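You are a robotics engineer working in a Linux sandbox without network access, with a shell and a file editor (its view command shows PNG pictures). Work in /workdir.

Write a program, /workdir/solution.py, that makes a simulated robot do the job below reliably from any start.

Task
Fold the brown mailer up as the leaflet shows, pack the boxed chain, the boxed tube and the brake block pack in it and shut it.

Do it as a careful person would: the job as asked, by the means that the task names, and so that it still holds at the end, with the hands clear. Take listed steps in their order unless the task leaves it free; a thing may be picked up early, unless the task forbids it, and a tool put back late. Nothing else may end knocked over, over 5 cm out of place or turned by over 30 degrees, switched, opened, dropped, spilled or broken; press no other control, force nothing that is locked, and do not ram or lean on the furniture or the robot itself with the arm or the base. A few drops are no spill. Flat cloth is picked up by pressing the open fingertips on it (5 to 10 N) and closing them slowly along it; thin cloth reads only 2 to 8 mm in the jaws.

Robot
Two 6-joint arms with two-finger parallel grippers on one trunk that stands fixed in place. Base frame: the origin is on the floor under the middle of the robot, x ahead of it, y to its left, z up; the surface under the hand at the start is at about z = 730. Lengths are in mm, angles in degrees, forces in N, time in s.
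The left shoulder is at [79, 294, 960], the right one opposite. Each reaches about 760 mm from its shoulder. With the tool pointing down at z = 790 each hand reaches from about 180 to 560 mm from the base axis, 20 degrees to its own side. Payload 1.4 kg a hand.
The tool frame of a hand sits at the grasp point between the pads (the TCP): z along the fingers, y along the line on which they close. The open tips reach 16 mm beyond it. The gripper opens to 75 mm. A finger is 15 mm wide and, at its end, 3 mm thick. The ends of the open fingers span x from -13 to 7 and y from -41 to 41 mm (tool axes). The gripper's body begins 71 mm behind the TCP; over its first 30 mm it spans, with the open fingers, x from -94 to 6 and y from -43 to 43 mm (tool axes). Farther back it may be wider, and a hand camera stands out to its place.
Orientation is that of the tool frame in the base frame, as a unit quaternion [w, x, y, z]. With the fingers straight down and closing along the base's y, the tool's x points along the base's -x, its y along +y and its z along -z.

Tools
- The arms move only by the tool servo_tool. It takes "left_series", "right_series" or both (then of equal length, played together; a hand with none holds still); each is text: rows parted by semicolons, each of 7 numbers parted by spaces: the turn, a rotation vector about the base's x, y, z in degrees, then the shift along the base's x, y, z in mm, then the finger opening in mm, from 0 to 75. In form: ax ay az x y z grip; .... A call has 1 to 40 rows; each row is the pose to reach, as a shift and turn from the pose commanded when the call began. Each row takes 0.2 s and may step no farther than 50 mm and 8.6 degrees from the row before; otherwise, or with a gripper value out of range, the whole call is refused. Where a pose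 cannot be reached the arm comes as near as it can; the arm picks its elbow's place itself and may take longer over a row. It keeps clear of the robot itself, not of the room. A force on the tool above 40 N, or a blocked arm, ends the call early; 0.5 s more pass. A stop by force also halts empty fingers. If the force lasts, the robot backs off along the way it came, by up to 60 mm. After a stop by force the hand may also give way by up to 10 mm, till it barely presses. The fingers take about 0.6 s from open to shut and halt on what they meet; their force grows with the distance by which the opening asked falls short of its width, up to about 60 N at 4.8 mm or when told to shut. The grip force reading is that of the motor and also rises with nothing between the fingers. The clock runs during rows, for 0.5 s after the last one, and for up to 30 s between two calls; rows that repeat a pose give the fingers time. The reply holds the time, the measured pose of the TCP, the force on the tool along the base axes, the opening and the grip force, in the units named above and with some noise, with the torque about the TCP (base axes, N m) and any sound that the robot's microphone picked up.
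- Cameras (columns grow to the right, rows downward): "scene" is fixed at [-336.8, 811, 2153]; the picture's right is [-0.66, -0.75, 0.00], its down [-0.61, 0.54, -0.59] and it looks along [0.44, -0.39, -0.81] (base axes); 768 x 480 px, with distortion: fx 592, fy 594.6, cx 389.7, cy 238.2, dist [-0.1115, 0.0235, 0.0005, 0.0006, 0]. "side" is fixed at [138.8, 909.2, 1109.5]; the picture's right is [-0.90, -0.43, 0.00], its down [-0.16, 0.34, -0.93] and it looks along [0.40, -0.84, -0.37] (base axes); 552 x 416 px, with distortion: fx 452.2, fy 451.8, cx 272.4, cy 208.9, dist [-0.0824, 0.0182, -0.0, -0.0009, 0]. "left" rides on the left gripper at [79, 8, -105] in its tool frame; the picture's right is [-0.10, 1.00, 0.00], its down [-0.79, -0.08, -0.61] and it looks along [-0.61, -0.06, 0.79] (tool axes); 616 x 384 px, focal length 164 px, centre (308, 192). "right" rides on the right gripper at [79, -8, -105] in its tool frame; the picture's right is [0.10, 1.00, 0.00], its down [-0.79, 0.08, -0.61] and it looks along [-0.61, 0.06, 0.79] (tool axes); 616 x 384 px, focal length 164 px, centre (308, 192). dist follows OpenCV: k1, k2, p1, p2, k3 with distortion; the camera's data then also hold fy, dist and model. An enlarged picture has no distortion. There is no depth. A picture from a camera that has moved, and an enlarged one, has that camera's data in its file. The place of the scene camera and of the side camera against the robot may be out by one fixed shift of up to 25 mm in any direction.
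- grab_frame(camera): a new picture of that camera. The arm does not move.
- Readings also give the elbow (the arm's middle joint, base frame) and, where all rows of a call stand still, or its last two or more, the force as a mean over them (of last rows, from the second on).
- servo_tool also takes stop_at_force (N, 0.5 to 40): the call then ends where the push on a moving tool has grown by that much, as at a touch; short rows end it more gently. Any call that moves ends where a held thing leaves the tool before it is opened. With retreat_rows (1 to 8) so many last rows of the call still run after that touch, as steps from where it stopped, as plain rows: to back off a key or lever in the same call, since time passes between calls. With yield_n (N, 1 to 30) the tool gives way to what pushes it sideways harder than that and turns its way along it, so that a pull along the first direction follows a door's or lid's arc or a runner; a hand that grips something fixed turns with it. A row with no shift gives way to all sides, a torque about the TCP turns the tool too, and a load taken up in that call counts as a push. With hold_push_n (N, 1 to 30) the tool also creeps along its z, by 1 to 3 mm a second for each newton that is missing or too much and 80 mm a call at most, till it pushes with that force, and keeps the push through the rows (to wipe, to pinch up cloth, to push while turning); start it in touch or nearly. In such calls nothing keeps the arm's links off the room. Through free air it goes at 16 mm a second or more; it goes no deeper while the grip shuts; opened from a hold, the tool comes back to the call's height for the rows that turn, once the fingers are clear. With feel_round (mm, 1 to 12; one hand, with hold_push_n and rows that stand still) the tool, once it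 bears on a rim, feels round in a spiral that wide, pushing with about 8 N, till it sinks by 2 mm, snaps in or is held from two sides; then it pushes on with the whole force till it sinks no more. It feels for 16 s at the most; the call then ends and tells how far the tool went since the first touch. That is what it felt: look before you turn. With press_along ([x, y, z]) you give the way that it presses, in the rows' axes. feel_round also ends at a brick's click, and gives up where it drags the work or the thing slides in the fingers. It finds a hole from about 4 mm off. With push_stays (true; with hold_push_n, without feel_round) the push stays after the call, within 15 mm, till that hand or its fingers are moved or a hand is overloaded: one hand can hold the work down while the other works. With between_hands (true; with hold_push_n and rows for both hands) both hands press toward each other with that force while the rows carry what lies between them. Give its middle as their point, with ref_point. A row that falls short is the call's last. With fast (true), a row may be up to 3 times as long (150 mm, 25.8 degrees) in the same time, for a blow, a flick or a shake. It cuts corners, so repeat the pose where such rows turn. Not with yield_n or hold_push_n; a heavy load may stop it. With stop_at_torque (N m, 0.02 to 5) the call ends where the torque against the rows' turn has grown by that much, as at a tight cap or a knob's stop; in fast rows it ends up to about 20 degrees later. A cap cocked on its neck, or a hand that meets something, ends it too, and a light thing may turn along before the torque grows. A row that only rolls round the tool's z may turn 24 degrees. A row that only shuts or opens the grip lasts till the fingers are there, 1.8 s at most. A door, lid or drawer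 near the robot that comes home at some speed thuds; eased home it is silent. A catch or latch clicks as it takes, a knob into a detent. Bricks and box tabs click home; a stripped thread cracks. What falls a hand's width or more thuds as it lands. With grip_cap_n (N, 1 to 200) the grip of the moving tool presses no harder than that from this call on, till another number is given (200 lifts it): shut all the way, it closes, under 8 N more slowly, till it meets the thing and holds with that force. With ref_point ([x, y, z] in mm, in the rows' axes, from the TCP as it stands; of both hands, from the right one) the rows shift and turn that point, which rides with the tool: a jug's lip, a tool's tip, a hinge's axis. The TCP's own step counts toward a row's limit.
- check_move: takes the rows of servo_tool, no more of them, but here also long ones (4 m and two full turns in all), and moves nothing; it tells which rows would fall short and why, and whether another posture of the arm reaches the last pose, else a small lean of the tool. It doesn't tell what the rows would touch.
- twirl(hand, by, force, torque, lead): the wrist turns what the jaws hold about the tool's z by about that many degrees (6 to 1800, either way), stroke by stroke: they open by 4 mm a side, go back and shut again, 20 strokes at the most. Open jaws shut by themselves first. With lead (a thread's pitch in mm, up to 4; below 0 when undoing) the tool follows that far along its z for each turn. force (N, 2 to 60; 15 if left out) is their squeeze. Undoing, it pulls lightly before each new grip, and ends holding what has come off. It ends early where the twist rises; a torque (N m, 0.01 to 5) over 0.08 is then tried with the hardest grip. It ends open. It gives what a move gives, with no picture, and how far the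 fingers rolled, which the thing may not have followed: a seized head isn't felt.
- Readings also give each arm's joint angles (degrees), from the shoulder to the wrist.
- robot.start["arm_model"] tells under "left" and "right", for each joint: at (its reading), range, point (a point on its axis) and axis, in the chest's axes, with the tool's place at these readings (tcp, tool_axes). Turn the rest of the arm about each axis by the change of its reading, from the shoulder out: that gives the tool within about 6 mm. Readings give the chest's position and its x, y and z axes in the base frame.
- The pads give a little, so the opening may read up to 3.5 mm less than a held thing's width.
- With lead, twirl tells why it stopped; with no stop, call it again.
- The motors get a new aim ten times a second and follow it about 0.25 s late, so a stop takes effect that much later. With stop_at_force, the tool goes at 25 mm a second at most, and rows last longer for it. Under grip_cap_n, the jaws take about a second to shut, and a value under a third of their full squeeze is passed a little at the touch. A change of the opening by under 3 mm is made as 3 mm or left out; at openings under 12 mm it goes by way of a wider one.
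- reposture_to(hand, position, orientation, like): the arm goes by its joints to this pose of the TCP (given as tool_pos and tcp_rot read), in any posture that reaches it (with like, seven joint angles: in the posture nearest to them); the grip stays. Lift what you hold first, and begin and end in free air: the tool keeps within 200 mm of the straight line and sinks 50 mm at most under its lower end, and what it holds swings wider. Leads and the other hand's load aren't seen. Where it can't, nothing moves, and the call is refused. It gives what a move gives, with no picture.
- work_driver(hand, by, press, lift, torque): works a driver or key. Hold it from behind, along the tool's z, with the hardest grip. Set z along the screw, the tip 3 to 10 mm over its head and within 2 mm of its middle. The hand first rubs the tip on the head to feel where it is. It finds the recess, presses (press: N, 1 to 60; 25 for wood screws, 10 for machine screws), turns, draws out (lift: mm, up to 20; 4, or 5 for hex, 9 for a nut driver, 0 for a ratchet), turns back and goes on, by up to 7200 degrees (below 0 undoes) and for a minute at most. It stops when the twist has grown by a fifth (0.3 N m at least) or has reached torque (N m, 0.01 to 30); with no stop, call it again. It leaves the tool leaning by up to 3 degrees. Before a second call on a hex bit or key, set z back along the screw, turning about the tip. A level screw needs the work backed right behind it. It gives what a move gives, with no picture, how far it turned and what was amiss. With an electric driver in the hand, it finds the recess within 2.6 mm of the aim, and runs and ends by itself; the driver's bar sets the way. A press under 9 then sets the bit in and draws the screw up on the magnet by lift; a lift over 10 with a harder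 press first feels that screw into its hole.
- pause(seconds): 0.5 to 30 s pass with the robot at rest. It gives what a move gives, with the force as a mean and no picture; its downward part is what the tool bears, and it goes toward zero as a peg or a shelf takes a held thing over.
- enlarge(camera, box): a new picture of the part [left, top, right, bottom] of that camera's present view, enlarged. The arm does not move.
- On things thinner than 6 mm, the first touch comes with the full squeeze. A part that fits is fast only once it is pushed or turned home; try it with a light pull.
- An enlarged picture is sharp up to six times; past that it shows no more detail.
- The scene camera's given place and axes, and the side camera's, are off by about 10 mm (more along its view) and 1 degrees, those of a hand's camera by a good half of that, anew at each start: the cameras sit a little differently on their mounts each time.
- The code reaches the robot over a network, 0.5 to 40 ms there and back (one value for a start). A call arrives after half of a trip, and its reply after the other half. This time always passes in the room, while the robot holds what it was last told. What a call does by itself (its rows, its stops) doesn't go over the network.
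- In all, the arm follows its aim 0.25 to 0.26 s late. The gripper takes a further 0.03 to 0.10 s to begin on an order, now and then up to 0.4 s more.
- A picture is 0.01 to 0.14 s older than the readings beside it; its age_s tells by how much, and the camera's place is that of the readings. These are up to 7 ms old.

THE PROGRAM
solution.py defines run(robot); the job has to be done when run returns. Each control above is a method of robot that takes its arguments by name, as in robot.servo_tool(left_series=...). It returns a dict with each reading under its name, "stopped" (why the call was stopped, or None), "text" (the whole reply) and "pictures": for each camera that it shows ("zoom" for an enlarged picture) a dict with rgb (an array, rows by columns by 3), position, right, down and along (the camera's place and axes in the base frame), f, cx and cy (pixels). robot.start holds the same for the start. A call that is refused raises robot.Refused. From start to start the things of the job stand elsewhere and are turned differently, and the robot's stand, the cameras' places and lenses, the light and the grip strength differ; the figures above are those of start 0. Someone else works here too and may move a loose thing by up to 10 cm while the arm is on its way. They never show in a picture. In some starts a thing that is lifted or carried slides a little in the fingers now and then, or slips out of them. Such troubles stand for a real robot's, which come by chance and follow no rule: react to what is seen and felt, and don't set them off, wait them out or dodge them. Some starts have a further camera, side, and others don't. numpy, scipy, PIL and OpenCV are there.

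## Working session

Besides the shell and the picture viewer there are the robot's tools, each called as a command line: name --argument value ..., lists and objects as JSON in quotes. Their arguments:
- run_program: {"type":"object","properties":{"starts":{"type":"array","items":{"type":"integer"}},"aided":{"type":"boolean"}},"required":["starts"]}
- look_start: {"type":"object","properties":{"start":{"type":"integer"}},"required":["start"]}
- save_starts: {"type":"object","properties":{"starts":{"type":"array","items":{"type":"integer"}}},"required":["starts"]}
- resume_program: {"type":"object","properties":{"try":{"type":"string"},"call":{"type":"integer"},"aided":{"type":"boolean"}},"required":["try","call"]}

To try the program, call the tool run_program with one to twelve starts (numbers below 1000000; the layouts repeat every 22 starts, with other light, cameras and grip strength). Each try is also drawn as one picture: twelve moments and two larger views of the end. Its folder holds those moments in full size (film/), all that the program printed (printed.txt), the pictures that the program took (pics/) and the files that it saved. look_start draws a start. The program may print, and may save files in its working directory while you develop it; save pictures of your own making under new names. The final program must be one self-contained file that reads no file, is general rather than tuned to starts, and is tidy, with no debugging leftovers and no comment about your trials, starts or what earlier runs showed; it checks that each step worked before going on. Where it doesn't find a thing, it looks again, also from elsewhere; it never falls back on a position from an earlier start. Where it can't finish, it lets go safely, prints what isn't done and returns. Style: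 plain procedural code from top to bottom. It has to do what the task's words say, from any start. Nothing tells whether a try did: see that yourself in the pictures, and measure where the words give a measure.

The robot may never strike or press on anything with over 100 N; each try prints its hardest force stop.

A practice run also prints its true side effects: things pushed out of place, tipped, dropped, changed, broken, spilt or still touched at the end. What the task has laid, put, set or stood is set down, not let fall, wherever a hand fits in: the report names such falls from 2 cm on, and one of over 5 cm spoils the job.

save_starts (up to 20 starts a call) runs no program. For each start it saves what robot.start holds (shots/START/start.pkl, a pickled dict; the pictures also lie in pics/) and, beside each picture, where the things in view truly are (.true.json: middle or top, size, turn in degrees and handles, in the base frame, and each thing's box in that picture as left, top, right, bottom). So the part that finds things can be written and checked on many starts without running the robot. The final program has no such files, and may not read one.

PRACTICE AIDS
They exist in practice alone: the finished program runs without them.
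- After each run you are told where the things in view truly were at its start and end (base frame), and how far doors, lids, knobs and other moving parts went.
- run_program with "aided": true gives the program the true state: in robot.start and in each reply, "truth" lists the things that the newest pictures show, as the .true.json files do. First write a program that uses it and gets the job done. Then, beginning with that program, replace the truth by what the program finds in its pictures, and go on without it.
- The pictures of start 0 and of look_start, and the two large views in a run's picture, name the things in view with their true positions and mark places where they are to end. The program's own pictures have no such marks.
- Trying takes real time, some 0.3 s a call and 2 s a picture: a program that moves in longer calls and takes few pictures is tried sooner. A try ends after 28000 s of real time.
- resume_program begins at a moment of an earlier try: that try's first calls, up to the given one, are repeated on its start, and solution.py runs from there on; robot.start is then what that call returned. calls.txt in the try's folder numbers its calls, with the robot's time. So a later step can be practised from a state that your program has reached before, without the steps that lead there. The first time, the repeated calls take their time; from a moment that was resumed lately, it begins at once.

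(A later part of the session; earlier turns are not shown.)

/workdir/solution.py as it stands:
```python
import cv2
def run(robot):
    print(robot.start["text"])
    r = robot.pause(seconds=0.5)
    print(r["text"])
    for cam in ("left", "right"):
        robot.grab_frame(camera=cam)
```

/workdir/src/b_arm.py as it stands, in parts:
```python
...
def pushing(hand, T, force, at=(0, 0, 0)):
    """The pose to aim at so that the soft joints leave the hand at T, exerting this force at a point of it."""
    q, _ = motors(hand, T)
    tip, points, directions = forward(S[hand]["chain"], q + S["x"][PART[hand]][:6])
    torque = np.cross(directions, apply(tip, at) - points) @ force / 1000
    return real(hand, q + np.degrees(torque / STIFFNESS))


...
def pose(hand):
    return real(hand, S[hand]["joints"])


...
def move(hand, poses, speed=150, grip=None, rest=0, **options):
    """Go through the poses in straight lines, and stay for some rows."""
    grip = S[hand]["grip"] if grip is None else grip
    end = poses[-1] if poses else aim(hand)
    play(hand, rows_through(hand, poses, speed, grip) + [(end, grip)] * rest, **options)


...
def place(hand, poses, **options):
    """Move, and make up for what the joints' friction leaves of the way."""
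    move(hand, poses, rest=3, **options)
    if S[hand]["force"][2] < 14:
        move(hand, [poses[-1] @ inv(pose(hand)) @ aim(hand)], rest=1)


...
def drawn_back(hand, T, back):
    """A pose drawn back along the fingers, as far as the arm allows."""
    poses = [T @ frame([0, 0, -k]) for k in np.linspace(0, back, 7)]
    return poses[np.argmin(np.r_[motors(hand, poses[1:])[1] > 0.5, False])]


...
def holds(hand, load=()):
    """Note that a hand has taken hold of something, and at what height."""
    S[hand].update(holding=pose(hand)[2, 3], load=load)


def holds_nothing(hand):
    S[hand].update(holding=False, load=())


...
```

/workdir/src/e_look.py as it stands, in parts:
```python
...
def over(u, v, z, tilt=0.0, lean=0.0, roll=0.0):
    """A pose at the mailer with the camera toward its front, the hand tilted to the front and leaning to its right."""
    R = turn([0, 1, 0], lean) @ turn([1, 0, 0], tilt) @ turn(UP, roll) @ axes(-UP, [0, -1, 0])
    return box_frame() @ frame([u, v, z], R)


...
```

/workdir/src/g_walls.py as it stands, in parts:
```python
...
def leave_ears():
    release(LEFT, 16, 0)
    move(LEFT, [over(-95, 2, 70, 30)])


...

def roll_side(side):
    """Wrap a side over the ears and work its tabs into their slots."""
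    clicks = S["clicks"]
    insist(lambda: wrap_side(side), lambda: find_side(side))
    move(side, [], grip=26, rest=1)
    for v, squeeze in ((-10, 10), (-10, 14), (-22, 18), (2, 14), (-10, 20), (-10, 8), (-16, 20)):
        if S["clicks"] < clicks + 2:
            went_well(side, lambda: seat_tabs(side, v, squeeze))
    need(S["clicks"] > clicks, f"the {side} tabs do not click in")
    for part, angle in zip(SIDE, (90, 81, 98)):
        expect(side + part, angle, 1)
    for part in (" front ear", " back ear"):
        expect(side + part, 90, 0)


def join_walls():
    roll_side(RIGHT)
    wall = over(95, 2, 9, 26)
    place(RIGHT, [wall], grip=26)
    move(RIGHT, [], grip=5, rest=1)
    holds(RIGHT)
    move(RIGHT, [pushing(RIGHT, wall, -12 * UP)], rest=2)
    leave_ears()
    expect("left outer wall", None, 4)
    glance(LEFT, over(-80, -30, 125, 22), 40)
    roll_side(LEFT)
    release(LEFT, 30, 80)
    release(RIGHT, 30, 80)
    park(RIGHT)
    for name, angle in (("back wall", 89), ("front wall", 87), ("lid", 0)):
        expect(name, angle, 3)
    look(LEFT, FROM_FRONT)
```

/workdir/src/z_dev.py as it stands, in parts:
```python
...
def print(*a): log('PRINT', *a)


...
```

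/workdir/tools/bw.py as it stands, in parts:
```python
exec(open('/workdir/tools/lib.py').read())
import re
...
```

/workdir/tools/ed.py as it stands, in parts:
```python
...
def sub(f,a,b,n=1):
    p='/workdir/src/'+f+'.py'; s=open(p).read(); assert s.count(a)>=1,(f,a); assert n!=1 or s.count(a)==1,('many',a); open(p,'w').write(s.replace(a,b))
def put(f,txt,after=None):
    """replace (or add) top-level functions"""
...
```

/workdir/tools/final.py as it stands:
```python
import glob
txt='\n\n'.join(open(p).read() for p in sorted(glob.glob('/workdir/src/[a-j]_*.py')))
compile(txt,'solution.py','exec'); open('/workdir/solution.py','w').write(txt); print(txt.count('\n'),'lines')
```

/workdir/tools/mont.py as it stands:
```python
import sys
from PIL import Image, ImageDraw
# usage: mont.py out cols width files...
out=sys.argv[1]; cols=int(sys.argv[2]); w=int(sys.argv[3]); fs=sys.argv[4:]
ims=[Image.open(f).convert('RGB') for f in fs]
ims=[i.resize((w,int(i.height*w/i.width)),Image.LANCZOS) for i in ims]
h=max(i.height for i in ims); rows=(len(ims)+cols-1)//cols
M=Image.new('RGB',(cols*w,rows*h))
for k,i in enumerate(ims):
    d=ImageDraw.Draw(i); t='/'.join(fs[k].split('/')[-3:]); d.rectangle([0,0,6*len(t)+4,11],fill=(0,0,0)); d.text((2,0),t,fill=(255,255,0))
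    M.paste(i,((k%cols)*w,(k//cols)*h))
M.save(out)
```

```bash
cd /workdir && cp old/final_113.py solution.py && cat src/f_crease.py
```

```text
# ---------------------------------------------------------------- creasing the blank with the left hand
KEPT = 0.6  # the share of a fold that the card keeps when it has been held for some seconds


def crease_frame(name, s):
    """On a crease, s from the blank's middle line: y leads out along the flat flap, z out of its parent."""
    parent, point, way, _ = PANELS[name]
    along = np.cross(way, UP)
    return panel_frames()[parent] @ frame(point + s * np.abs(along), np.column_stack([along, way, UP]))


def flap_length(name):
    _, point, way, outline = PANELS[name]
    return ((outline - point[:2]) @ way[:2]).max()


def across(C, flip, y, z, lean, shift=0.0):
    """Jaws across a crease, leaning outward; their middle lies shift outward of the point y, z."""
    return C @ frame([0, y, z], turn([1, 0, 0], -lean)) @ frame([0, shift, 0], axes(-UP, [flip, 0, 0]))


def faces(C, flip, angle, reach, tilt=0.0):
    """Holding a flap by its faces, at this reach from its crease."""
    return across(C, flip, reach * cos(angle), reach * sin(angle), 90 - angle) @ frame(0, turn([0, 1, 0], tilt))


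def under_edge(C, flip, lean):
    """The way on which a leaning hand gets its outer finger under the edge of a flap and brings that upright."""
    way_in = [across(C, flip, 60 + k * sin(lean), 3 + k * cos(lean), lean, -18) for k in (45, 0)]
    return way_in + [faces(C, flip, 98, 40)]


def stance(name, poses):
    """A place on a crease, over the table, and a side for the camera, from which the hand best reaches the poses."""
    creases = [crease_frame(name, s) for s in ((45, -45, 72, -72, 26, -26) if name == "front wall" else (84,))]
    creases = [C for C in creases if C[0, 3] > S["edge"] + 10] or [max(creases, key=lambda C: C[0, 3])]
    return roomiest(LEFT, [(C, flip) for C in creases for flip in (1, -1)], lambda choice: poses(*choice), 10)


def widest_lean(name, most):
    """How far the hand can lean out to get under a flap."""
    for lean in range(most, 0, -2):
        if motors(LEFT, under_edge(*stance(name, lambda *at: under_edge(*at, lean)), lean))[1].min() > 4:
            return lean
    return 0


def shut_on_card(hand):
    move(hand, [], grip=0, grip_cap_n=200, rest=1)
    need(1 < S[hand]["width"] < 12, "the fingers missed the card")
    holds(hand)


def take(hand, T, opening=30, back=45):
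    travel(hand, drawn_back(hand, T, back), 110, opening)
    place(hand, [T])
    shut_on_card(hand)


def release(hand, opening=30, back=45):
    holds_nothing(hand)
    move(hand, [pose(hand)], rest=1)
    move(hand, [], grip=opening, grip_cap_n=200, rest=1)
    move(hand, [drawn_back(hand, aim(hand), back)])


def press_inner(T, flip, width, force):
    return pushing(LEFT, T, -force * UP, [0, flip * width / 2, 0])


def pinch(name, force, attempt):
    """Lift a flat flap: one finger presses beside its crease, and the other rolls its edge up."""
    def poses(C, flip, leans):
        return [press_inner(across(C, flip, -10, 1, lean, 35), flip, 70, push) for lean in leans for push in (0, force)]

    C, flip = stance(name, lambda *at: poses(*at, (4, -10, -20, -30, -40)))
    angle, length = fold(name), flap_length(name)
    level, span = ((3, 70), (2.2, 69), (3.6, 71.5), (1.5, 70), (2.7, 72))[attempt]
    inside = min(span - length * cos(angle) - 12 * sin(angle), 14)
    leans = [a for a in np.linspace(0, -32, 9) if a > -10 or (motors(LEFT, poses(C, flip, [a]))[1] > [9, 0]).all()]

    def press(leans, rise, **options):
        """Roll the hand about its inner fingertip; tells how much higher to aim for the force to be right."""
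        width = S[LEFT]["width"]
        poses = [press_inner(across(C, flip, -inside, rise, lean, width / 2), flip, width, force) for lean in leans]
        move(LEFT, poses, speed=65, **options)
        return rise + np.clip((S[LEFT]["force"][2] - force - 2) / 5, -1.5, 2.5)

    T = across(C, flip, -inside, 1, level, 37.5)
    travel(LEFT, frame((25 + length * sin(angle)) * UP + 6 * C[:3, 1]) @ T, 100, 75)
    place(LEFT, [frame(7 * UP + 6 * C[:3, 1]) @ T, frame(5 * UP) @ T])
    move(LEFT, [frame(-4 * UP) @ T], speed=40, rest=1)
    rise = press([level], 1 + np.clip((S[LEFT]["force"][2] - 16) / 6, 0, 5), rest=1)
    move(LEFT, [], rest=2, grip=length * cos(angle) - 8, grip_cap_n=11)
    if S[LEFT]["width"] > length * cos(angle) - 2.5:
        for part in np.array_split(leans, 3):
            rise = press(part, rise)
        wait(6)
    T = frame(6 * UP) @ pose(LEFT) @ frame([0, flip * (S[LEFT]["width"] - 77) / 2, 0])
    move(LEFT, [T, across(C, flip, -12, 40, -10, 37.5)], grip=75, grip_cap_n=200)
    expect(name, KEPT * (angle + 32), 8)


def grab(name, C, flip, lean):
    """Get the outer finger under a raised flap and take it by its faces; tells how far from the crease."""
    angle, length = fold(name), flap_length(name)
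    edge = length * vec(cos(angle), sin(angle)) + 2.5 * vec(sin(angle), -cos(angle))
    up = vec(sin(lean), cos(lean))
    depth = min(22, (apply(C, [0, *edge])[2] - TABLE - 3.5) / cos(lean))
    under = edge - depth * up
    opening = max(abs(depth * cos(lean + angle) / sin(lean + angle)) + 12, 22)
    far, near, there = (across(C, flip, *(under + [out, 0] + back * up), lean, -opening / 2)
                        for out, back in ((7, 42), (7, 3), (1, 1)))
    travel(LEFT, far, 100, opening)
    place(LEFT, [near, there], speed=100)
    move(LEFT, [], grip=0, grip_cap_n=14, rest=1)
    held, start = across(C, flip, *((length - depth) * up), lean), aim(LEFT)
    for k, squeeze in ((0.5, 14), (0.9, 25), (1, 55)):
        move(LEFT, [between(start, held, k)], speed=30, grip_cap_n=squeeze)
    shut_on_card(LEFT)
    return length - depth


def bend(name, lean, top, seconds=8):
    """Take a flap by its faces and hold it folded over."""
    C, flip = stance(name, lambda *at: under_edge(*at, lean) + [faces(*at, a, 40) for a in range(100, top, 4)])
    while top > 80 and motors(LEFT, faces(C, flip, top, 40))[1] < 3:
        top -= 2
    reach = grab(name, C, flip, lean)
    move(LEFT, [faces(C, flip, a, reach) for a in np.linspace(90 - lean, top, 10)], rest=1)
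    wait(seconds)
    move(LEFT, [faces(C, flip, a, reach) for a in np.linspace(top, KEPT * top + 3, 6)], rest=1)
    release(LEFT)
    expect(name, KEPT * top, 8)


def overfold(name, angle, lean=22):
    """Squeeze a raised flap over toward a finger that holds its parent down."""
    inside = flap_length(name) - 7
    C, flip = stance(name, lambda *at: [across(*at, -inside, 1, -a, 37.5) for a in (3, lean)])

    def jaws(k, width):
        return across(C, flip, -inside, 1.0, -3 - (lean - 3) * k, width / 2)

    def pressed(k, width):
        return press_inner(jaws(k, width), flip, width, 15), width

    out = frame(12 * C[:3, 1])
    travel(LEFT, frame(70 * UP) @ out @ jaws(0, 75), 100, 75)
    place(LEFT, [frame(8 * UP) @ out @ jaws(0, 75), frame(4 * UP) @ jaws(0, 75)], speed=100)
    last = (inside * sin(angle) + HALF_CARD * (1 + cos(angle))) / sin(angle - lean)
    squeeze = [pressed(1, w) for w in np.linspace(75, last, 12)]
    play(LEFT, [(frame(-z * UP) @ jaws(0, 75), 75) for z in (0, 1.5, 3)] + [pressed(0, 75)] * 2
         + [pressed(k, 75) for k in np.linspace(0, 1, 9)] + squeeze[:1] + squeeze + squeeze[-1:])
    wait(12)
    away = ((0, 0, 1), (0, 4, 1), (5, 12, 0.8), (10, 35, 0.6), (10, 70, 0.4))
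    play(LEFT, squeeze[::-2] + squeeze[:1] + [(frame(z * UP + y * C[:3, 1]) @ jaws(k, 75), 75) for y, z, k in away])
    expect(name, KEPT * (angle - 4), 8)


def ear_grip(name, angle, flip):
    """Holding an ear of the raised front wall from its top edge."""
    C = crease_frame(name, -100)
    return C @ frame(0, turn([1, 0, 0], angle)) @ frame([0, 38, 0], axes([-np.sign(C[2, 0]), 0, 0], [0, flip, 0]))


def turn_ear(name, top):
    angles = np.linspace(fold(name), top, 14)
    flip = roomiest(LEFT, (1, -1), lambda f: [ear_grip(name, a, f) for a in angles])
    take(LEFT, ear_grip(name, angles[0], flip))
    move(LEFT, [ear_grip(name, a, flip) for a in angles], rest=1)
    wait(12)
    move(LEFT, [ear_grip(name, a, flip) for a in np.linspace(top, KEPT * top + 3, 6)], rest=1)
    release(LEFT)
    expect(name, KEPT * (top - 6), 8)


def footprint():
    """Points along the edges of the mailer's panels."""
    return line_points(S["x"], LINE_ENDS).reshape(-1, 3)


def by_front_wall(angle, tilt, s, flip):
    """The way to the front wall, and the hold on it that sets it at this angle."""
    C = crease_frame("front wall", s)
    held = faces(C, flip, angle, 38, tilt)
    first = frame(faces(C, flip, fold("front wall"), 50)[:3, 3] - faces(C, flip, angle, 50)[:3, 3]) @ held
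    return [first @ frame([0, 0, -45]), first, held]


def carry(goal, lift, opening):
    """Take the mailer by its front wall to a place (x, y, turn), keeping it off the things on the table."""
    middle = frame([0, 60, 0])
    here, there = box_frame() @ middle, on_table(*goal) @ middle
    points = footprint()

    def route(detour):
        """The mailer's shifts on a way that bows toward the robot, and the hand's poses as far as it reaches them."""
        def poses(choice):
            *approach, held = by_front_wall(*choice)
            return approach + [shift @ held for shift in shifts]

        shifts = [frame([-detour * min(2 * sin(180 * k), 1), 0, 0]) @ between(here, there, k) @ inv(here)
                  for k in np.linspace(0, 1, 13)]
        choices = product((fold("front wall"), 90), (0, -20, 20), (30, -30), (1, -1))
        return shifts, in_reach(LEFT, poses(roomiest(LEFT, choices, poses)))

    def space(shifts, beyond):
        swept = np.vstack([apply(shift, points) for shift in shifts[1:-1]])
        return free_space(np.vstack([swept[swept[:, 0] > beyond], here[:3, 3]]))

    def worth(shifts, path):
        return min(len(path), 9), min(space(shifts, 630), 20)

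    way, path = max((route(detour) for detour in (0, 25, 50, 62, 75, 100)), key=lambda each: worth(*each))
    lift = 55 if lift and space(way, 0) < 10 else lift
    need(len(path) > 3, "the front wall is out of reach")
    take(LEFT, path[1], opening)
    move(LEFT, [frame(lift * UP) @ T for T in path[2:]], speed=90)
    place(LEFT, path[-1:], speed=90)
    expect_moved(way[len(path) - 3], [8, 8, 3])
    release(LEFT, opening)


def tip_over(side, angle):
    """Tip the blank by its front wall, so that the table bends the flaps on that side."""
    s = -1 if side == LEFT else 1
    pivot = box_frame() @ frame([s * 98.3, 0, HALF_CARD])

    def poses(flip):
        *approach, held = by_front_wall(88, -20 * s * flip, 0, flip)
        return approach + [pivot @ frame(0, turn([0, s, 0], a)) @ inv(pivot) @ held for a in np.linspace(0, angle, 12)]

    _, first, *path = poses(roomiest(LEFT, (1, -1), poses))
    path = in_reach(LEFT, [first] + path)
    take(LEFT, first)
    move(LEFT, path, rest=1)
    wait(8)
    move(LEFT, path[::-1], rest=1)
    release(LEFT)
    for part, share in ((" outer wall", 0.52), (" back ear", 0.4)):
        expect(side + part, max(fold(side + part), share * angle), 8)
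    for name in (side + " wall top", side + " inner wall", side + " lid wing", "back wall", "lid"):
        expect(name, None, 4)


def lies_at(goal, slack):
    """Whether the mailer lies within this slack of a place (mm, and half as many degrees)."""
    miss = S["x"][PART["box"]] - goal
    return np.hypot(*miss[:2]) < slack and abs((miss[2] + 180) % 360 - 180) < slack / 2


def ease(place, poses):
    """With the mailer at a place, the least room for the hands in their poses at it, and for itself on the table."""
    shift, points = on_table(*place) @ inv(box_frame()), footprint()
    rooms = [motors(hand, shift @ np.array(poses[hand]))[1].min() for hand in poses]
    return min(*rooms, free_space(apply(shift, points[points[:, 2] < TABLE + 48])), place[0] - S["edge"] - 45)


def best_place(near, poses):
    """The place round about here that leaves the most room, also if the mailer ends up a little off it."""
    steps = np.arange(-4, 5)
    places = near + np.array(list(product(steps, steps, steps))) * [8, 10, 3]
    room = np.reshape([ease(place, poses) for place in places], (9, 9, 9))
    return places[np.argmax(minimum_filter(room, 3, mode="constant", cval=-99) + 2 * room)]


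def bring_to(goal, slack, tries=3):
    """Carry the mailer to a place unless it lies there; once it is a box, it slides."""
    boxed = fold("back wall") > 45
    for _ in range(tries):
        if lies_at(goal, slack):
            return
        went_well(LEFT, lambda: carry(goal, *((0, 18) if boxed else (8, 30))))
        expect("front wall", None, 3)
        look(LEFT, FROM_FRONT if boxed else FROM_ABOVE)


def make_room(near, poses):
    """Bring the mailer to where the hands have room for their poses at it, unless they have that where it lies."""
    for slack in (8, 6, 4):
        best = best_place(near, poses())
        if ease(S["x"][PART["box"]], poses()) >= min(ease(best, poses()) - 5, 7):
            return
        bring_to(best, slack, 1)
    bring_to(best, 40, 2)
    need(lies_at(best, 60), "the mailer does not come between the hands")


def push_out(way):
    """Slide the flat blank away from the robot, with the fingertips on its base."""
    T = frame(apply(box_frame(), [0, 35, 3]), turn([0, 1, 0], -8) @ DOWN)
    travel(LEFT, frame(30 * UP) @ T, 100, 40)
    place(LEFT, [frame(3 * UP) @ T])
    slide = [pushing(LEFT, frame([x, 0, 0]) @ T, vec(push, 0, -14)) for x, push in ((0, 0), (0, 6), (way, 6))]
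    move(LEFT, slide, speed=50, rest=2)
    move(LEFT, [frame(z * UP) @ pose(LEFT) for z in (0, 40)])
    expect_moved(frame([0.7 * way, 0, 0]), [15, 8, 3])


def work_fold(name, least, step, home=None, tries=4, views=FROM_ABOVE):
    """Repeat a step, with the mailer at home and a look after each, till a fold rests at this angle or more."""
    slack = 20
    for attempt in range(tries):
        before = fold(name)
        if before >= least:
            break
        if home is not None:
            bring_to(home, slack, 2)
        slack = 24 if went_well(LEFT, lambda: step(attempt)) else 8
        look(LEFT, views, {name: (max(before - 30, -1), 112)})
    return fold(name) >= least


def raise_flap(name, force, most, attempt):
    """Pinch a flap up till a finger fits under its edge, and from then on bend it."""
    lean = widest_lean(name, most)
    if fold(name) < min(52 - lean + attempt, 36):
        pinch(name, force, attempt % 5)
    else:
        bend(name, lean, 117)


def raise_back_ear(name, attempt):
    if fold(name) < 58:
        raise_flap(name, 16, 30, attempt)
    else:
        overfold(name, 157 if fold(name) < 76 else 162)


def creasing_place():
    places = [vec(max(S["edge"] + 48, x), 300, -90) for x in (360, 355, 350, 345)]
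    return max(places, key=lambda place: min(ease(place, {}), 10))


def crease_front():
    look(LEFT)
    for _ in range(4):
        if widest_lean("front wall", 38) < 20 and box_frame()[0, 3] < 385 and free_space(footprint() + [30, 0, 0]) > 5:
            went_well(LEFT, lambda: push_out(30))
            look(LEFT)
    wall = "front wall"
    need(work_fold(wall, 45, lambda attempt: raise_flap(wall, 25, 38, attempt), None, 12, AT_FRONT_EDGE + FROM_ABOVE),
         "the front wall does not come up")
    home = creasing_place()
    work_fold(wall, 75, lambda attempt: bend(wall, 10, 135, 16), home, 3)
    need(fold(wall) > 66, "the front wall does not stay up")
    for side in HANDS:
        ear = side + " front ear"
        work_fold(ear, 83, lambda attempt: turn_ear(ear, min(155 + 4 * attempt, 163)), home)
        need(fold(ear) > 72, f"the {ear} springs back")


def crease_sides():
    home = creasing_place()
    for side in HANDS:
        need(work_fold(side + " outer wall", 18, lambda attempt: tip_over(side, 65), home),
             f"the {side} side does not come up")
    for side in HANDS:
        ear = side + " back ear"
        work_fold(ear, 83, lambda attempt: raise_back_ear(ear, attempt), home - [0, 0, 3 * SIGN[side]], 8)
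        need(fold(ear) > 72, f"the {ear} springs back")
```

```bash
cd /workdir && cat src/i_lid.py && sed -n '/^def fetch\|^def pick/,$p' src/h_pack.py | head -220
```

```text
# ---------------------------------------------------------------- shutting the lid with the left hand
SHUTTING_PLACE = vec(426, 145, -113)


def lid_frame(angle):
    """On the lid's hinge: z leads along the lid, y out of its top."""
    return box_frame() @ frame([0, 59, 62.5], turn([1, 0, 0], angle))


def by_wing(s, angle, tilt):
    """Holding a wing of the upright lid by its faces, from above and outside."""
    wing = lid_frame(0) @ frame([s * 87.4, 0, 71], turn(UP, -s * angle))
    return wing @ frame([s * 38, 0, 0], axes([-s * sin(tilt), 0, -cos(tilt)], [s, 0, 0]))


def tuck_frame(angle, lid=0.0, u=0.0):
    return lid_frame(lid) @ frame([u, 0, 114.3], turn([1, 0, 0], angle))


def by_tuck(angle):
    """Holding the upright lid's tuck flap by its faces."""
    return tuck_frame(angle) @ frame([0, 0, 32], axes(-UP, [1, 0, 0]))


def one_finger(point, lean, width, force):
    """A row with the front fingertip at a point, exerting a force; with a width below 0, the rear one."""
    T = frame(point, over(0, 0, 0, lean, 0, 90)[:3, :3]) @ frame([0, -width / 2, 0])
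    return pushing(LEFT, T, force, [0, width / 2, 0]), abs(width)


def astride_tuck(lid, angle, reach, lean, spare, force):
    """One fingertip on the tuck flap, pushing toward the lid's hinge, and the other behind the lid."""
    point, hinge = apply(tuck_frame(angle, lid, 20), [0, HALF_CARD, reach]), lid_frame(lid)
    depth = max(reach * sin(angle) / cos(lid - lean), reach * sin(lid + angle - lean))
    push = force * unit(apply(hinge, [20, 0, 0]) - point) - np.interp(lid, [40, 65], [0, 1.5]) * hinge[:3, 1]
    return one_finger(point, lean, min(depth + HALF_CARD * (1 - cos(angle)) + spare, 75), push)


def on_lid(angle, back, lean, width, force):
    """The rear fingertip on the lid, this far behind its front edge."""
    lid = lid_frame(angle)
    return one_finger(apply(lid, [20, HALF_CARD, 114.3 - back]), lean, -width, -force * lid[:3, 1])


def go_through(row, stages, steps, **options):
    rows = [row(*stage) for a, b in zip(stages, stages[1:]) for stage in [*np.linspace(a, b, steps + 1)[1:], b, b]]
    play(LEFT, rows, **options)


def turn_wing(side, top):
    name, s = side + " lid wing", SIGN[side]
    angles = np.linspace(max(fold(name), 28), top, 16)
    tilt = next((t for t in range(68, 48, -4)
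                 if motors(LEFT, [by_wing(s, a, t) @ frame([0, 0, -25]) for a in angles])[1].min() > 4), 48)
    path = in_reach(LEFT, [by_wing(s, a, tilt) for a in angles])
    need(path, "the wing is out of reach")
    take(LEFT, path[0], 56 if fold(name) < 50 else 34, 34)
    move(LEFT, path, speed=50, rest=2)
    wait(12)
    move(LEFT, [by_wing(s, a, tilt) for a in np.linspace(angles[len(path) - 1], 93, 6)], rest=1)
    release(LEFT, 20, 40)
    pivot = lid_frame(0) @ frame([s * 87.4, 0, 0])
    expect_moved(pivot @ frame(0, turn(UP, -s * 7)) @ inv(pivot), [6, 6, 4])
    expect(name, KEPT * (top - 10), 8)
    expect("lid", None, 4)


def turn_tuck():
    T = by_tuck(max(fold("tuck flap"), 12))
    travel(LEFT, T @ frame([0, -10, -34]), 110, 50)
    place(LEFT, [T @ frame([0, -8, 0])])
    move(LEFT, [T], grip=20, rest=1)
    shut_on_card(LEFT)
    move(LEFT, in_reach(LEFT, [by_tuck(a) for a in np.linspace(max(fold("tuck flap"), 12), 84, 25)]), speed=50, rest=2)
    wait(10)
    move(LEFT, [by_tuck(a) for a in (64, 56, 47)], rest=1)
    release(LEFT, 24, 40)
    expect("tuck flap", 44, 6)
    expect("lid", None, 4)


def squeeze_tuck(top):
    """Fold the tuck flap right over; the lid nods at first, or the fingertip would slip."""
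    lid, now = fold("lid"), min(fold("tuck flap"), 72)
    nod = np.interp(now, [42, 70], [15, 0])
    stages = [(lid, now - 8, 44, 10, 20, 0), (lid + nod, now + 19, 44, 10, 20, 1.5),
              (lid + nod / 2, now + 38, 44, 8, 14, 3), (0, top, 43, 6, 2, 4)]
    T, width = astride_tuck(*stages[0])
    travel(LEFT, frame(20 * UP) @ T, 200, width)
    place(LEFT, [T])
    go_through(astride_tuck, stages, 8)
    wait(12)
    go_through(astride_tuck, [stages[-1], (0, 90, 42, 6, 8, 2), (0, 45, 42, 8, 20, 0)], 5)
    expect("tuck flap", KEPT * top, 6)
    expect("lid", None, 8)


def press_lid(angle):
    """Press the lid home from this angle, and hold it there till its crease has set."""
    go_through(on_lid, [(angle, 52, 3, 75, 3), (90, 48, 0, 75, 5)], 8)
    for _ in range(7):
        if S[LEFT]["force"][2] < 12:
            move(LEFT, [frame(-2.5 * UP) @ aim(LEFT)], rest=2)
    wait(20)
    move(LEFT, [frame(z * UP) @ pose(LEFT) for z in (0, 60)], speed=50, grip_cap_n=200)
    expect("lid", 88, 6)
    expect("tuck flap", 90, 4)


def press_again():
    travel(LEFT, on_lid(60, 52, 3, 75, 0)[0], 160, 75)
    press_lid(60)


def bend_lid():
    stages = [(-4, 12, 2, 75, 0), (20, 14, 12, 75, 1.5), (45, 16, 20, 75, 2), (66, 18, 20, 75, 2)]
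    travel(LEFT, on_lid(-5, -10, 2, 75, 0)[0], 200, 75)
    go_through(on_lid, stages[:1] + stages, 8, grip_cap_n=10)
    wait(8)
    go_through(on_lid, [stages[-1], (33, 16, 20, 75, 0)], 4)
    move(LEFT, [frame(80 * UP) @ aim(LEFT)], grip_cap_n=200)
    expect("lid", 36, 6)
    expect("tuck flap", None, 4)


def tuck_in():
    """Lower the lid with the tuck flap squeezed toward it, so that this goes in behind the front wall."""
    lid, tuck = min(fold("lid"), 53), min(fold("tuck flap"), 80)
    stages = [(lid - 3, tuck - 8, 42, 0, 22, 0), (lid / 2 + 26, 78, 42, -1, 20, 1), (52, 94, 42, -1, 2, 2.5),
              (53, 120, 42, 7, 0, 1.5), (74, 120, 42, 28, 0, 1)]
    T, width = astride_tuck(*stages[0])
    travel(LEFT, frame(20 * UP) @ T, 170, width)
    place(LEFT, [T])
    go_through(astride_tuck, stages, 7, grip_cap_n=15)
    go_through(on_lid, [(74, 58, 28, 55, 2), (78, 56, 12, 58, 3), (82, 52, 3, 75, 3)], 6)
    press_lid(82)


def crease_lid():
    look(LEFT, FROM_FRONT)
    for side in HANDS:
        wing, home = side + " lid wing", SHUTTING_PLACE - [0, 0, 3 * SIGN[side]]
        bring_to(home, 16)
        work_fold(wing, 87, lambda attempt: turn_wing(side, min(160 + 2 * attempt, 164)), home, 4, FROM_FRONT)
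        need(fold(wing) > 80, f"the {wing} springs back")
    for least, step in ((34, lambda attempt: turn_tuck()), (57, lambda attempt: squeeze_tuck(115 + 5 * attempt))):
        need(work_fold("tuck flap", least, step, SHUTTING_PLACE, 4, AT_LID + FROM_FRONT), "the tuck flap springs back")


def cartons_show(picture):
    places = [over_table(picture, patch) for name in CARTONS for patch in patches(picture, name)]
    return any(np.linalg.norm(place - box_frame()[:2, 3]) < 110 for place in places)


def expect_lid_open():
    expect("lid", 54, 8)
    expect("tuck flap", 64, 8)


def shut_lid():
    for _ in range(8):
        pressed = fold("lid") > 20
        went_well(LEFT, press_again if fold("lid") > 69 else tuck_in if pressed else bend_lid)
        picture = insist(lambda: look(LEFT, FROM_FRONT, {"lid": (-3, 95 if pressed else 60)}), expect_lid_open, 2)
        if cartons_show(picture):
            scan_fold(picture, "lid", -3, 66)
        elif fold("lid") > 87:
            return
        if fold("lid") < 69:
            scan_fold(picture, "tuck flap", 50, 85)
    raise RuntimeError("the lid does not stay shut")
def pick(name):
    """Take a carton and lift it; tells where it sits in the hand."""
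    for _ in range(4):
        if too_far(name):
            draw_near(name)
        before, G = S[name][0], plan_grip(name)
        travel(RIGHT, high_over(G), 85, 75, rest=2)
        if not spot_carton(photo(RIGHT), name):
            look_for(name)
        elif np.linalg.norm((S[name][0] - before)[:3, 3]) < 15:
            break
    (T, size), G = S[name], plan_grip(name)
    move(RIGHT, [high_over(G)], grip=size[1] + (9 if inside(name) else 18), rest=1)
    place(RIGHT, [G], speed=80)
    sink = 20 * abs(G[2, 1])  # a leaning hand rests on its lower finger, so that the other one gets down far enough
    move(RIGHT, [frame(-sink * UP) @ G], grip=0, grip_cap_n=14, rest=6)
    need(abs(S[RIGHT]["width"] - size[1]) < 7 and S[RIGHT]["squeeze"] > 5, f"the fingers missed the {name}")
    held = inv(pose(RIGHT)) @ T
    held[1, 3] -= apply(held, [0, 0, size[2] / 2])[1]
    holds(RIGHT, np.vstack([corners(held, size * [k, 1, 1]) for k in (0, 0.5, 1)]))
    move(RIGHT, [frame(40 * UP) @ G], speed=60)
    return held


def packing_poses():
    return {RIGHT: [over(u, 0, z, 31) for u in (-57, 57) for z in (10, 85)], LEFT: [over(*FROM_FRONT[0])]}


def to_packing_place():
    make_room(BETWEEN_HANDS, packing_poses)
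    park(LEFT)
    S["packing place"] = S["x"][PART["box"]].copy()


def look_into_box():
    """Look into the mailer, once the left hand has fetched it back if it has got away."""
    picture = look(RIGHT, INTO_BOX, drift=(3, 3, 1))
    if lies_at(S["packing place"], 28):
        return picture
    park(RIGHT)
    look(LEFT, FROM_FRONT)
    to_packing_place()
    return look(RIGHT, INTO_BOX)


def slot(name, side):
    """How far from the mailer's middle a carton is to lie: the chain in the middle, the others beside it."""
    if name == CHAIN:
        return -3 * side
    s = side if name == TUBE else -side
    return s * min((min((s * in_mailer(CHAIN)[:, 0]).max(), 35) + 84) / 2, 79 - S[name][1][1] / 2)


def put(name, held, u):
    """Set a held carton down in the mailer, at this distance from its middle."""
    size = S[name][1]

    def setting(tilt, lean):
        R = hand_turn(tilt, lean)
        along = R @ held[:3, 0]
        T = frame(0, turn(UP, 90 - np.degrees(np.arctan(along[1] / along[0]))) @ R)
        points = corners(T @ held, size)
        return box_frame() @ frame(vec(u, 3, 2 * HALF_CARD) - [*points.mean(0)[:2], min(points[:, 2].min(), -4)]) @ T

    def plan():
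        ways = sorted(product(range(18, 44, 2), range(-20, 21, 2)), key=lambda way: -(hand_turn(*way) @ held[:3, 2])[2])
        return best_hold([setting(*way) for way in ways], size[1] + 6, 72)

    def above(T):
        return frame(72 * UP - 8 * box_frame()[:3, 1]) @ T

    def arrive():
        goal, B = above(plan()), box_frame()[:3, :3]
        if abs(apply(inv(box_frame()), aim(RIGHT)[:3, 3])[0]) > 100:
            travel(RIGHT, frame(B @ [195 - u, -25, 16]) @ goal, 70)
            move(RIGHT, [frame(B @ [0, -25, 16]) @ goal, goal], rest=2)
        else:
            travel(RIGHT, goal, 55, rest=2)
        picture, before = photo(RIGHT, [98, 50, 518, 312]), S["x"][PART["box"]].copy()
        loosen("box", (4, 4, 2))
        return picture, fit_mailer(picture) and lies_at(before, 20)

    picture, there = arrive()
    if not there:
        look_into_box()
        picture, _ = arrive()
    fits = [fit_carton(picture, patch, pose(RIGHT) @ held, size, vec(8, 1, 4, 5, 8, 2))
            for patch in patches(picture, name)]
    need(fits and S[RIGHT]["width"] > size[1] - 7, f"the {name} has slipped out")
    held = inv(pose(RIGHT)) @ min(fits, key=lambda fit: fit[1])[2]
    T = plan()
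    place(RIGHT, [above(T), frame(8 * UP) @ T], speed=70)
    holds_nothing(RIGHT)
    move(RIGHT, [frame(-9 * UP) @ aim(RIGHT)], speed=30, rest=1)
    move(RIGHT, [T], grip=S[RIGHT]["width"] + 7, grip_cap_n=200, rest=2)
    S[name] = T @ held, size
    move(RIGHT, [frame(30 * UP) @ T, above(T)], speed=70)


def lies_well(name):
    """Whether a carton lies in the mailer, clear of where the lid's flaps come down."""
    points = in_mailer(name)
    return np.abs(points[:, 0]).max() < 82 and -51 < points[:, 1].min() < 20


def pack():
    to_packing_place()
    for name in CARTONS:
        if name not in S:
            look_for(name)
    side = 1 if lean_for(TUBE) > lean_for(BRAKES) - 1 else -1
    for _ in range(10):
        name = next((name for name in CARTONS if not lies_well(name)), None)
        if not name:
            break
        went_well(RIGHT, lambda: put(name, pick(name), slot(name, side)))
        picture = look_into_box()
        for each in CARTONS:
            if (each == name or inside(each)) and not spot_carton(picture, each):
                look_for(each)
    need(all(inside(name) for name in CARTONS), "not all cartons are in the mailer")
    park(RIGHT)
```

```bash
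cd /workdir && cat tools/ed.py | head -40; ls runs/113_start142/pics | tail -50 | tr '\n' ' '; echo; ls runs/113_start134/pics | tail -45 | tr '\n' ' '; grep -n "insist(" src/*.py
```

```text
import re
def sub(f,a,b,n=1):
    p='/workdir/src/'+f+'.py'; s=open(p).read(); assert s.count(a)>=1,(f,a); assert n!=1 or s.count(a)==1,('many',a); open(p,'w').write(s.replace(a,b))
def put(f,txt,after=None):
    """replace (or add) top-level functions"""
    p='/workdir/src/'+f+'.py'; s=open(p).read().rstrip('\n')+'\n\n\n'
    for body in re.split(r'\n\n\n(?=def )',txt.strip('\n')):
        name=re.match(r'def (\w+)',body)[1]; m=re.search(rf'^def {name}\(.*?\n\n\n',s,re.S|re.M)
        if m: s=s[:m.start()]+body+'\n\n\n'+s[m.end():]
        elif after: m=re.search(rf'^def {after}\(.*?\n\n\n',s,re.S|re.M); s=s[:m.end()]+body+'\n\n\n'+s[m.end():]
        else: s+=body+'\n\n\n'
        after=name
    open(p,'w').write(s.rstrip('\n')+'\n')
def drop(f,*names):
    p='/workdir/src/'+f+'.py'; s=open(p).read().rstrip('\n')+'\n\n\n'
    for name in names:
        s,n=re.subn(rf'^def {name}\(.*?\n\n\n','',s,count=1,flags=re.S|re.M); assert n,name
    open(p,'w').write(s.rstrip('\n')+'\n')
421_zoom.json 421_zoom.png 424_zoom.json 424_zoom.png 426_zoom.json 426_zoom.png 434_zoom.json 434_zoom.png 441_zoom.json 441_zoom.png 443_zoom.json 443_zoom.png 452_zoom.json 452_zoom.png 459_zoom.json 459_zoom.png 461_zoom.json 461_zoom.png 470_zoom.json 470_zoom.png 473_zoom.json 473_zoom.png 475_zoom.json 475_zoom.png 483_zoom.json 483_zoom.png 490_zoom.json 490_zoom.png 493_zoom.json 493_zoom.png 506_zoom.json 506_zoom.png 520_zoom.json 520_zoom.png 532_zoom.json 532_zoom.png 546_zoom.json 546_zoom.png 558_zoom.json 558_zoom.png 571_zoom.json 571_zoom.png 585_zoom.json 585_zoom.png 594_zoom.json 594_zoom.png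 601_zoom.json 601_zoom.png 616_zoom.json 616_zoom.png 
358_zoom.png 365_zoom.json 365_zoom.png 367_zoom.json 367_zoom.png 376_zoom.json 376_zoom.png 383_zoom.json 383_zoom.png 385_zoom.json 385_zoom.png 394_zoom.json 394_zoom.png 397_zoom.json 397_zoom.png 405_zoom.json 405_zoom.png 412_zoom.json 412_zoom.png 415_zoom.json 415_zoom.png 428_zoom.json 428_zoom.png 442_zoom.json 442_zoom.png 454_zoom.json 454_zoom.png 468_zoom.json 468_zoom.png 482_zoom.json 482_zoom.png 494_zoom.json 494_zoom.png 508_zoom.json 508_zoom.png 523_zoom.json 523_zoom.png 531_zoom.json 531_zoom.png 539_zoom.json 539_zoom.png 541_zoom.json 541_zoom.png 556_zoom.json 556_zoom.png src/b_arm.py:298:def insist(step, recover, tries=3):
src/g_walls.py:89:    tilt = insist(lambda: take_other_ear(31 - raised), lambda: back_off(RIGHT))
src/g_walls.py:95:        insist(lambda: clamp_ears(v, drop), lambda: back_off(LEFT))
src/g_walls.py:111:        tilt = insist(lambda: take_other_ear(31 - raised), lambda: back_off(RIGHT))
src/g_walls.py:139:    insist(hold_walls, start_over)
src/g_walls.py:193:    insist(lambda: wrap_side(side), lambda: find_side(side))
src/i_lid.py:164:        picture = insist(lambda: look(LEFT, FROM_FRONT, {"lid": (-3, 95 if pressed else 60)}), expect_lid_open, 2)
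```

```bash
cd /workdir && P=runs/113_start142/pics; Q=runs/113_start134/pics; python3 tools/mont.py /tmp/m.png 4 400 $P/461_zoom.png $P/470_zoom.png $P/473_zoom.png $P/475_zoom.png $Q/385_zoom.png $Q/394_zoom.png $Q/397_zoom.png $Q/405_zoom.png
cat > /tmp/e.py <<'E'
import sys; sys.path.insert(0,'/workdir/tools')
from ed import *
put('b_arm','''
def insist(step, recover=lambda: None, tries=3):
    """Do a step; where it fails, recover and try again."""
    for _ in range(tries - 1):
        try:
            return step()
        except RuntimeError as trouble:
            print(f"setback: {trouble}")
            recover()
    return step()
''')
put('f_crease','''
def release(hand, opening=30, back=45):
    """Take the push off, let go and draw the hand back."""
    holds_nothing(hand)
    insist(lambda: move(hand, [pose(hand)], rest=1))
    insist(lambda: move(hand, [], grip=opening, grip_cap_n=200, rest=1))
    clear = drawn_back(hand, aim(hand), back)
    insist(lambda: move(hand, [clear]))
''')
sub('g_walls','''    release(LEFT, 16, 0)
    move(LEFT, [over(-95, 2, 70, 30)])''','''    release(LEFT, 16, 0)
    insist(lambda: move(LEFT, [over(-95, 2, 70, 30)]))''')
sub('g_walls','''    move(side, [], grip=26, rest=1)
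    for v, squeeze''','''    insist(lambda: move(side, [], grip=26, rest=1))
    for v, squeeze''')
put('g_walls','''
def hold_right_side():
    wall = over(95, 2, 9, 26)
    place(RIGHT, [wall], grip=26)
    move(RIGHT, [], grip=5, rest=1)
    holds(RIGHT)
    move(RIGHT, [pushing(RIGHT, wall, -12 * UP)], rest=2)
''', after='roll_side')
sub('g_walls','''    roll_side(RIGHT)
    wall = over(95, 2, 9, 26)
    place(RIGHT, [wall], grip=26)
    move(RIGHT, [], grip=5, rest=1)
    holds(RIGHT)
    move(RIGHT, [pushing(RIGHT, wall, -12 * UP)], rest=2)
''','''    roll_side(RIGHT)
    insist(hold_right_side, lambda: release(RIGHT, 26, 20))
''')
E
cp -r src old/src_113 && python3 /tmp/e.py && diff -r src old/src_113 | grep -v pycache
```

```text
diff -r src/b_arm.py old/src_113/b_arm.py
298c298
< def insist(step, recover=lambda: None, tries=3):
---
> def insist(step, recover, tries=3):
diff -r src/f_crease.py old/src_113/f_crease.py
61d60
<     """Take the push off, let go and draw the hand back."""
63,66c62,64
<     insist(lambda: move(hand, [pose(hand)], rest=1))
<     insist(lambda: move(hand, [], grip=opening, grip_cap_n=200, rest=1))
<     clear = drawn_back(hand, aim(hand), back)
<     insist(lambda: move(hand, [clear]))
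---
>     move(hand, [pose(hand)], rest=1)
>     move(hand, [], grip=opening, grip_cap_n=200, rest=1)
>     move(hand, [drawn_back(hand, aim(hand), back)])
diff -r src/g_walls.py old/src_113/g_walls.py
78c78
<     insist(lambda: move(LEFT, [over(-95, 2, 70, 30)]))
---
>     move(LEFT, [over(-95, 2, 70, 30)])
194c194
<     insist(lambda: move(side, [], grip=26, rest=1))
---
>     move(side, [], grip=26, rest=1)
205c205,206
< def hold_right_side():
---
> def join_walls():
>     roll_side(RIGHT)
211,215d211
< 
< 
< def join_walls():
<     roll_side(RIGHT)
<     insist(hold_right_side, lambda: release(RIGHT, 26, 20))
```

View /tmp/m.png

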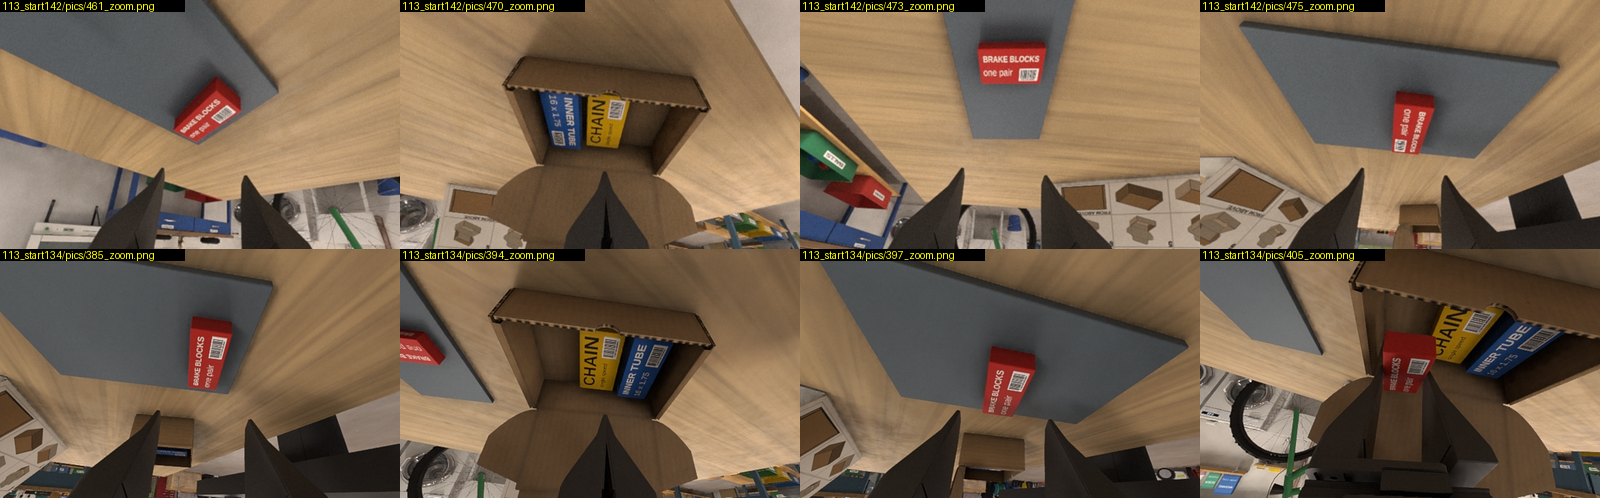

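```bash
cd /workdir && python3 tools/final.py && cp solution.py old/final_116.py && awk 'length>120' solution.py | wc -l && python3 -c "import solution" && grep -n "truth\|imwrite\|pickle" solution.py | wc -l
```

```text
2034 lines
0
0
```

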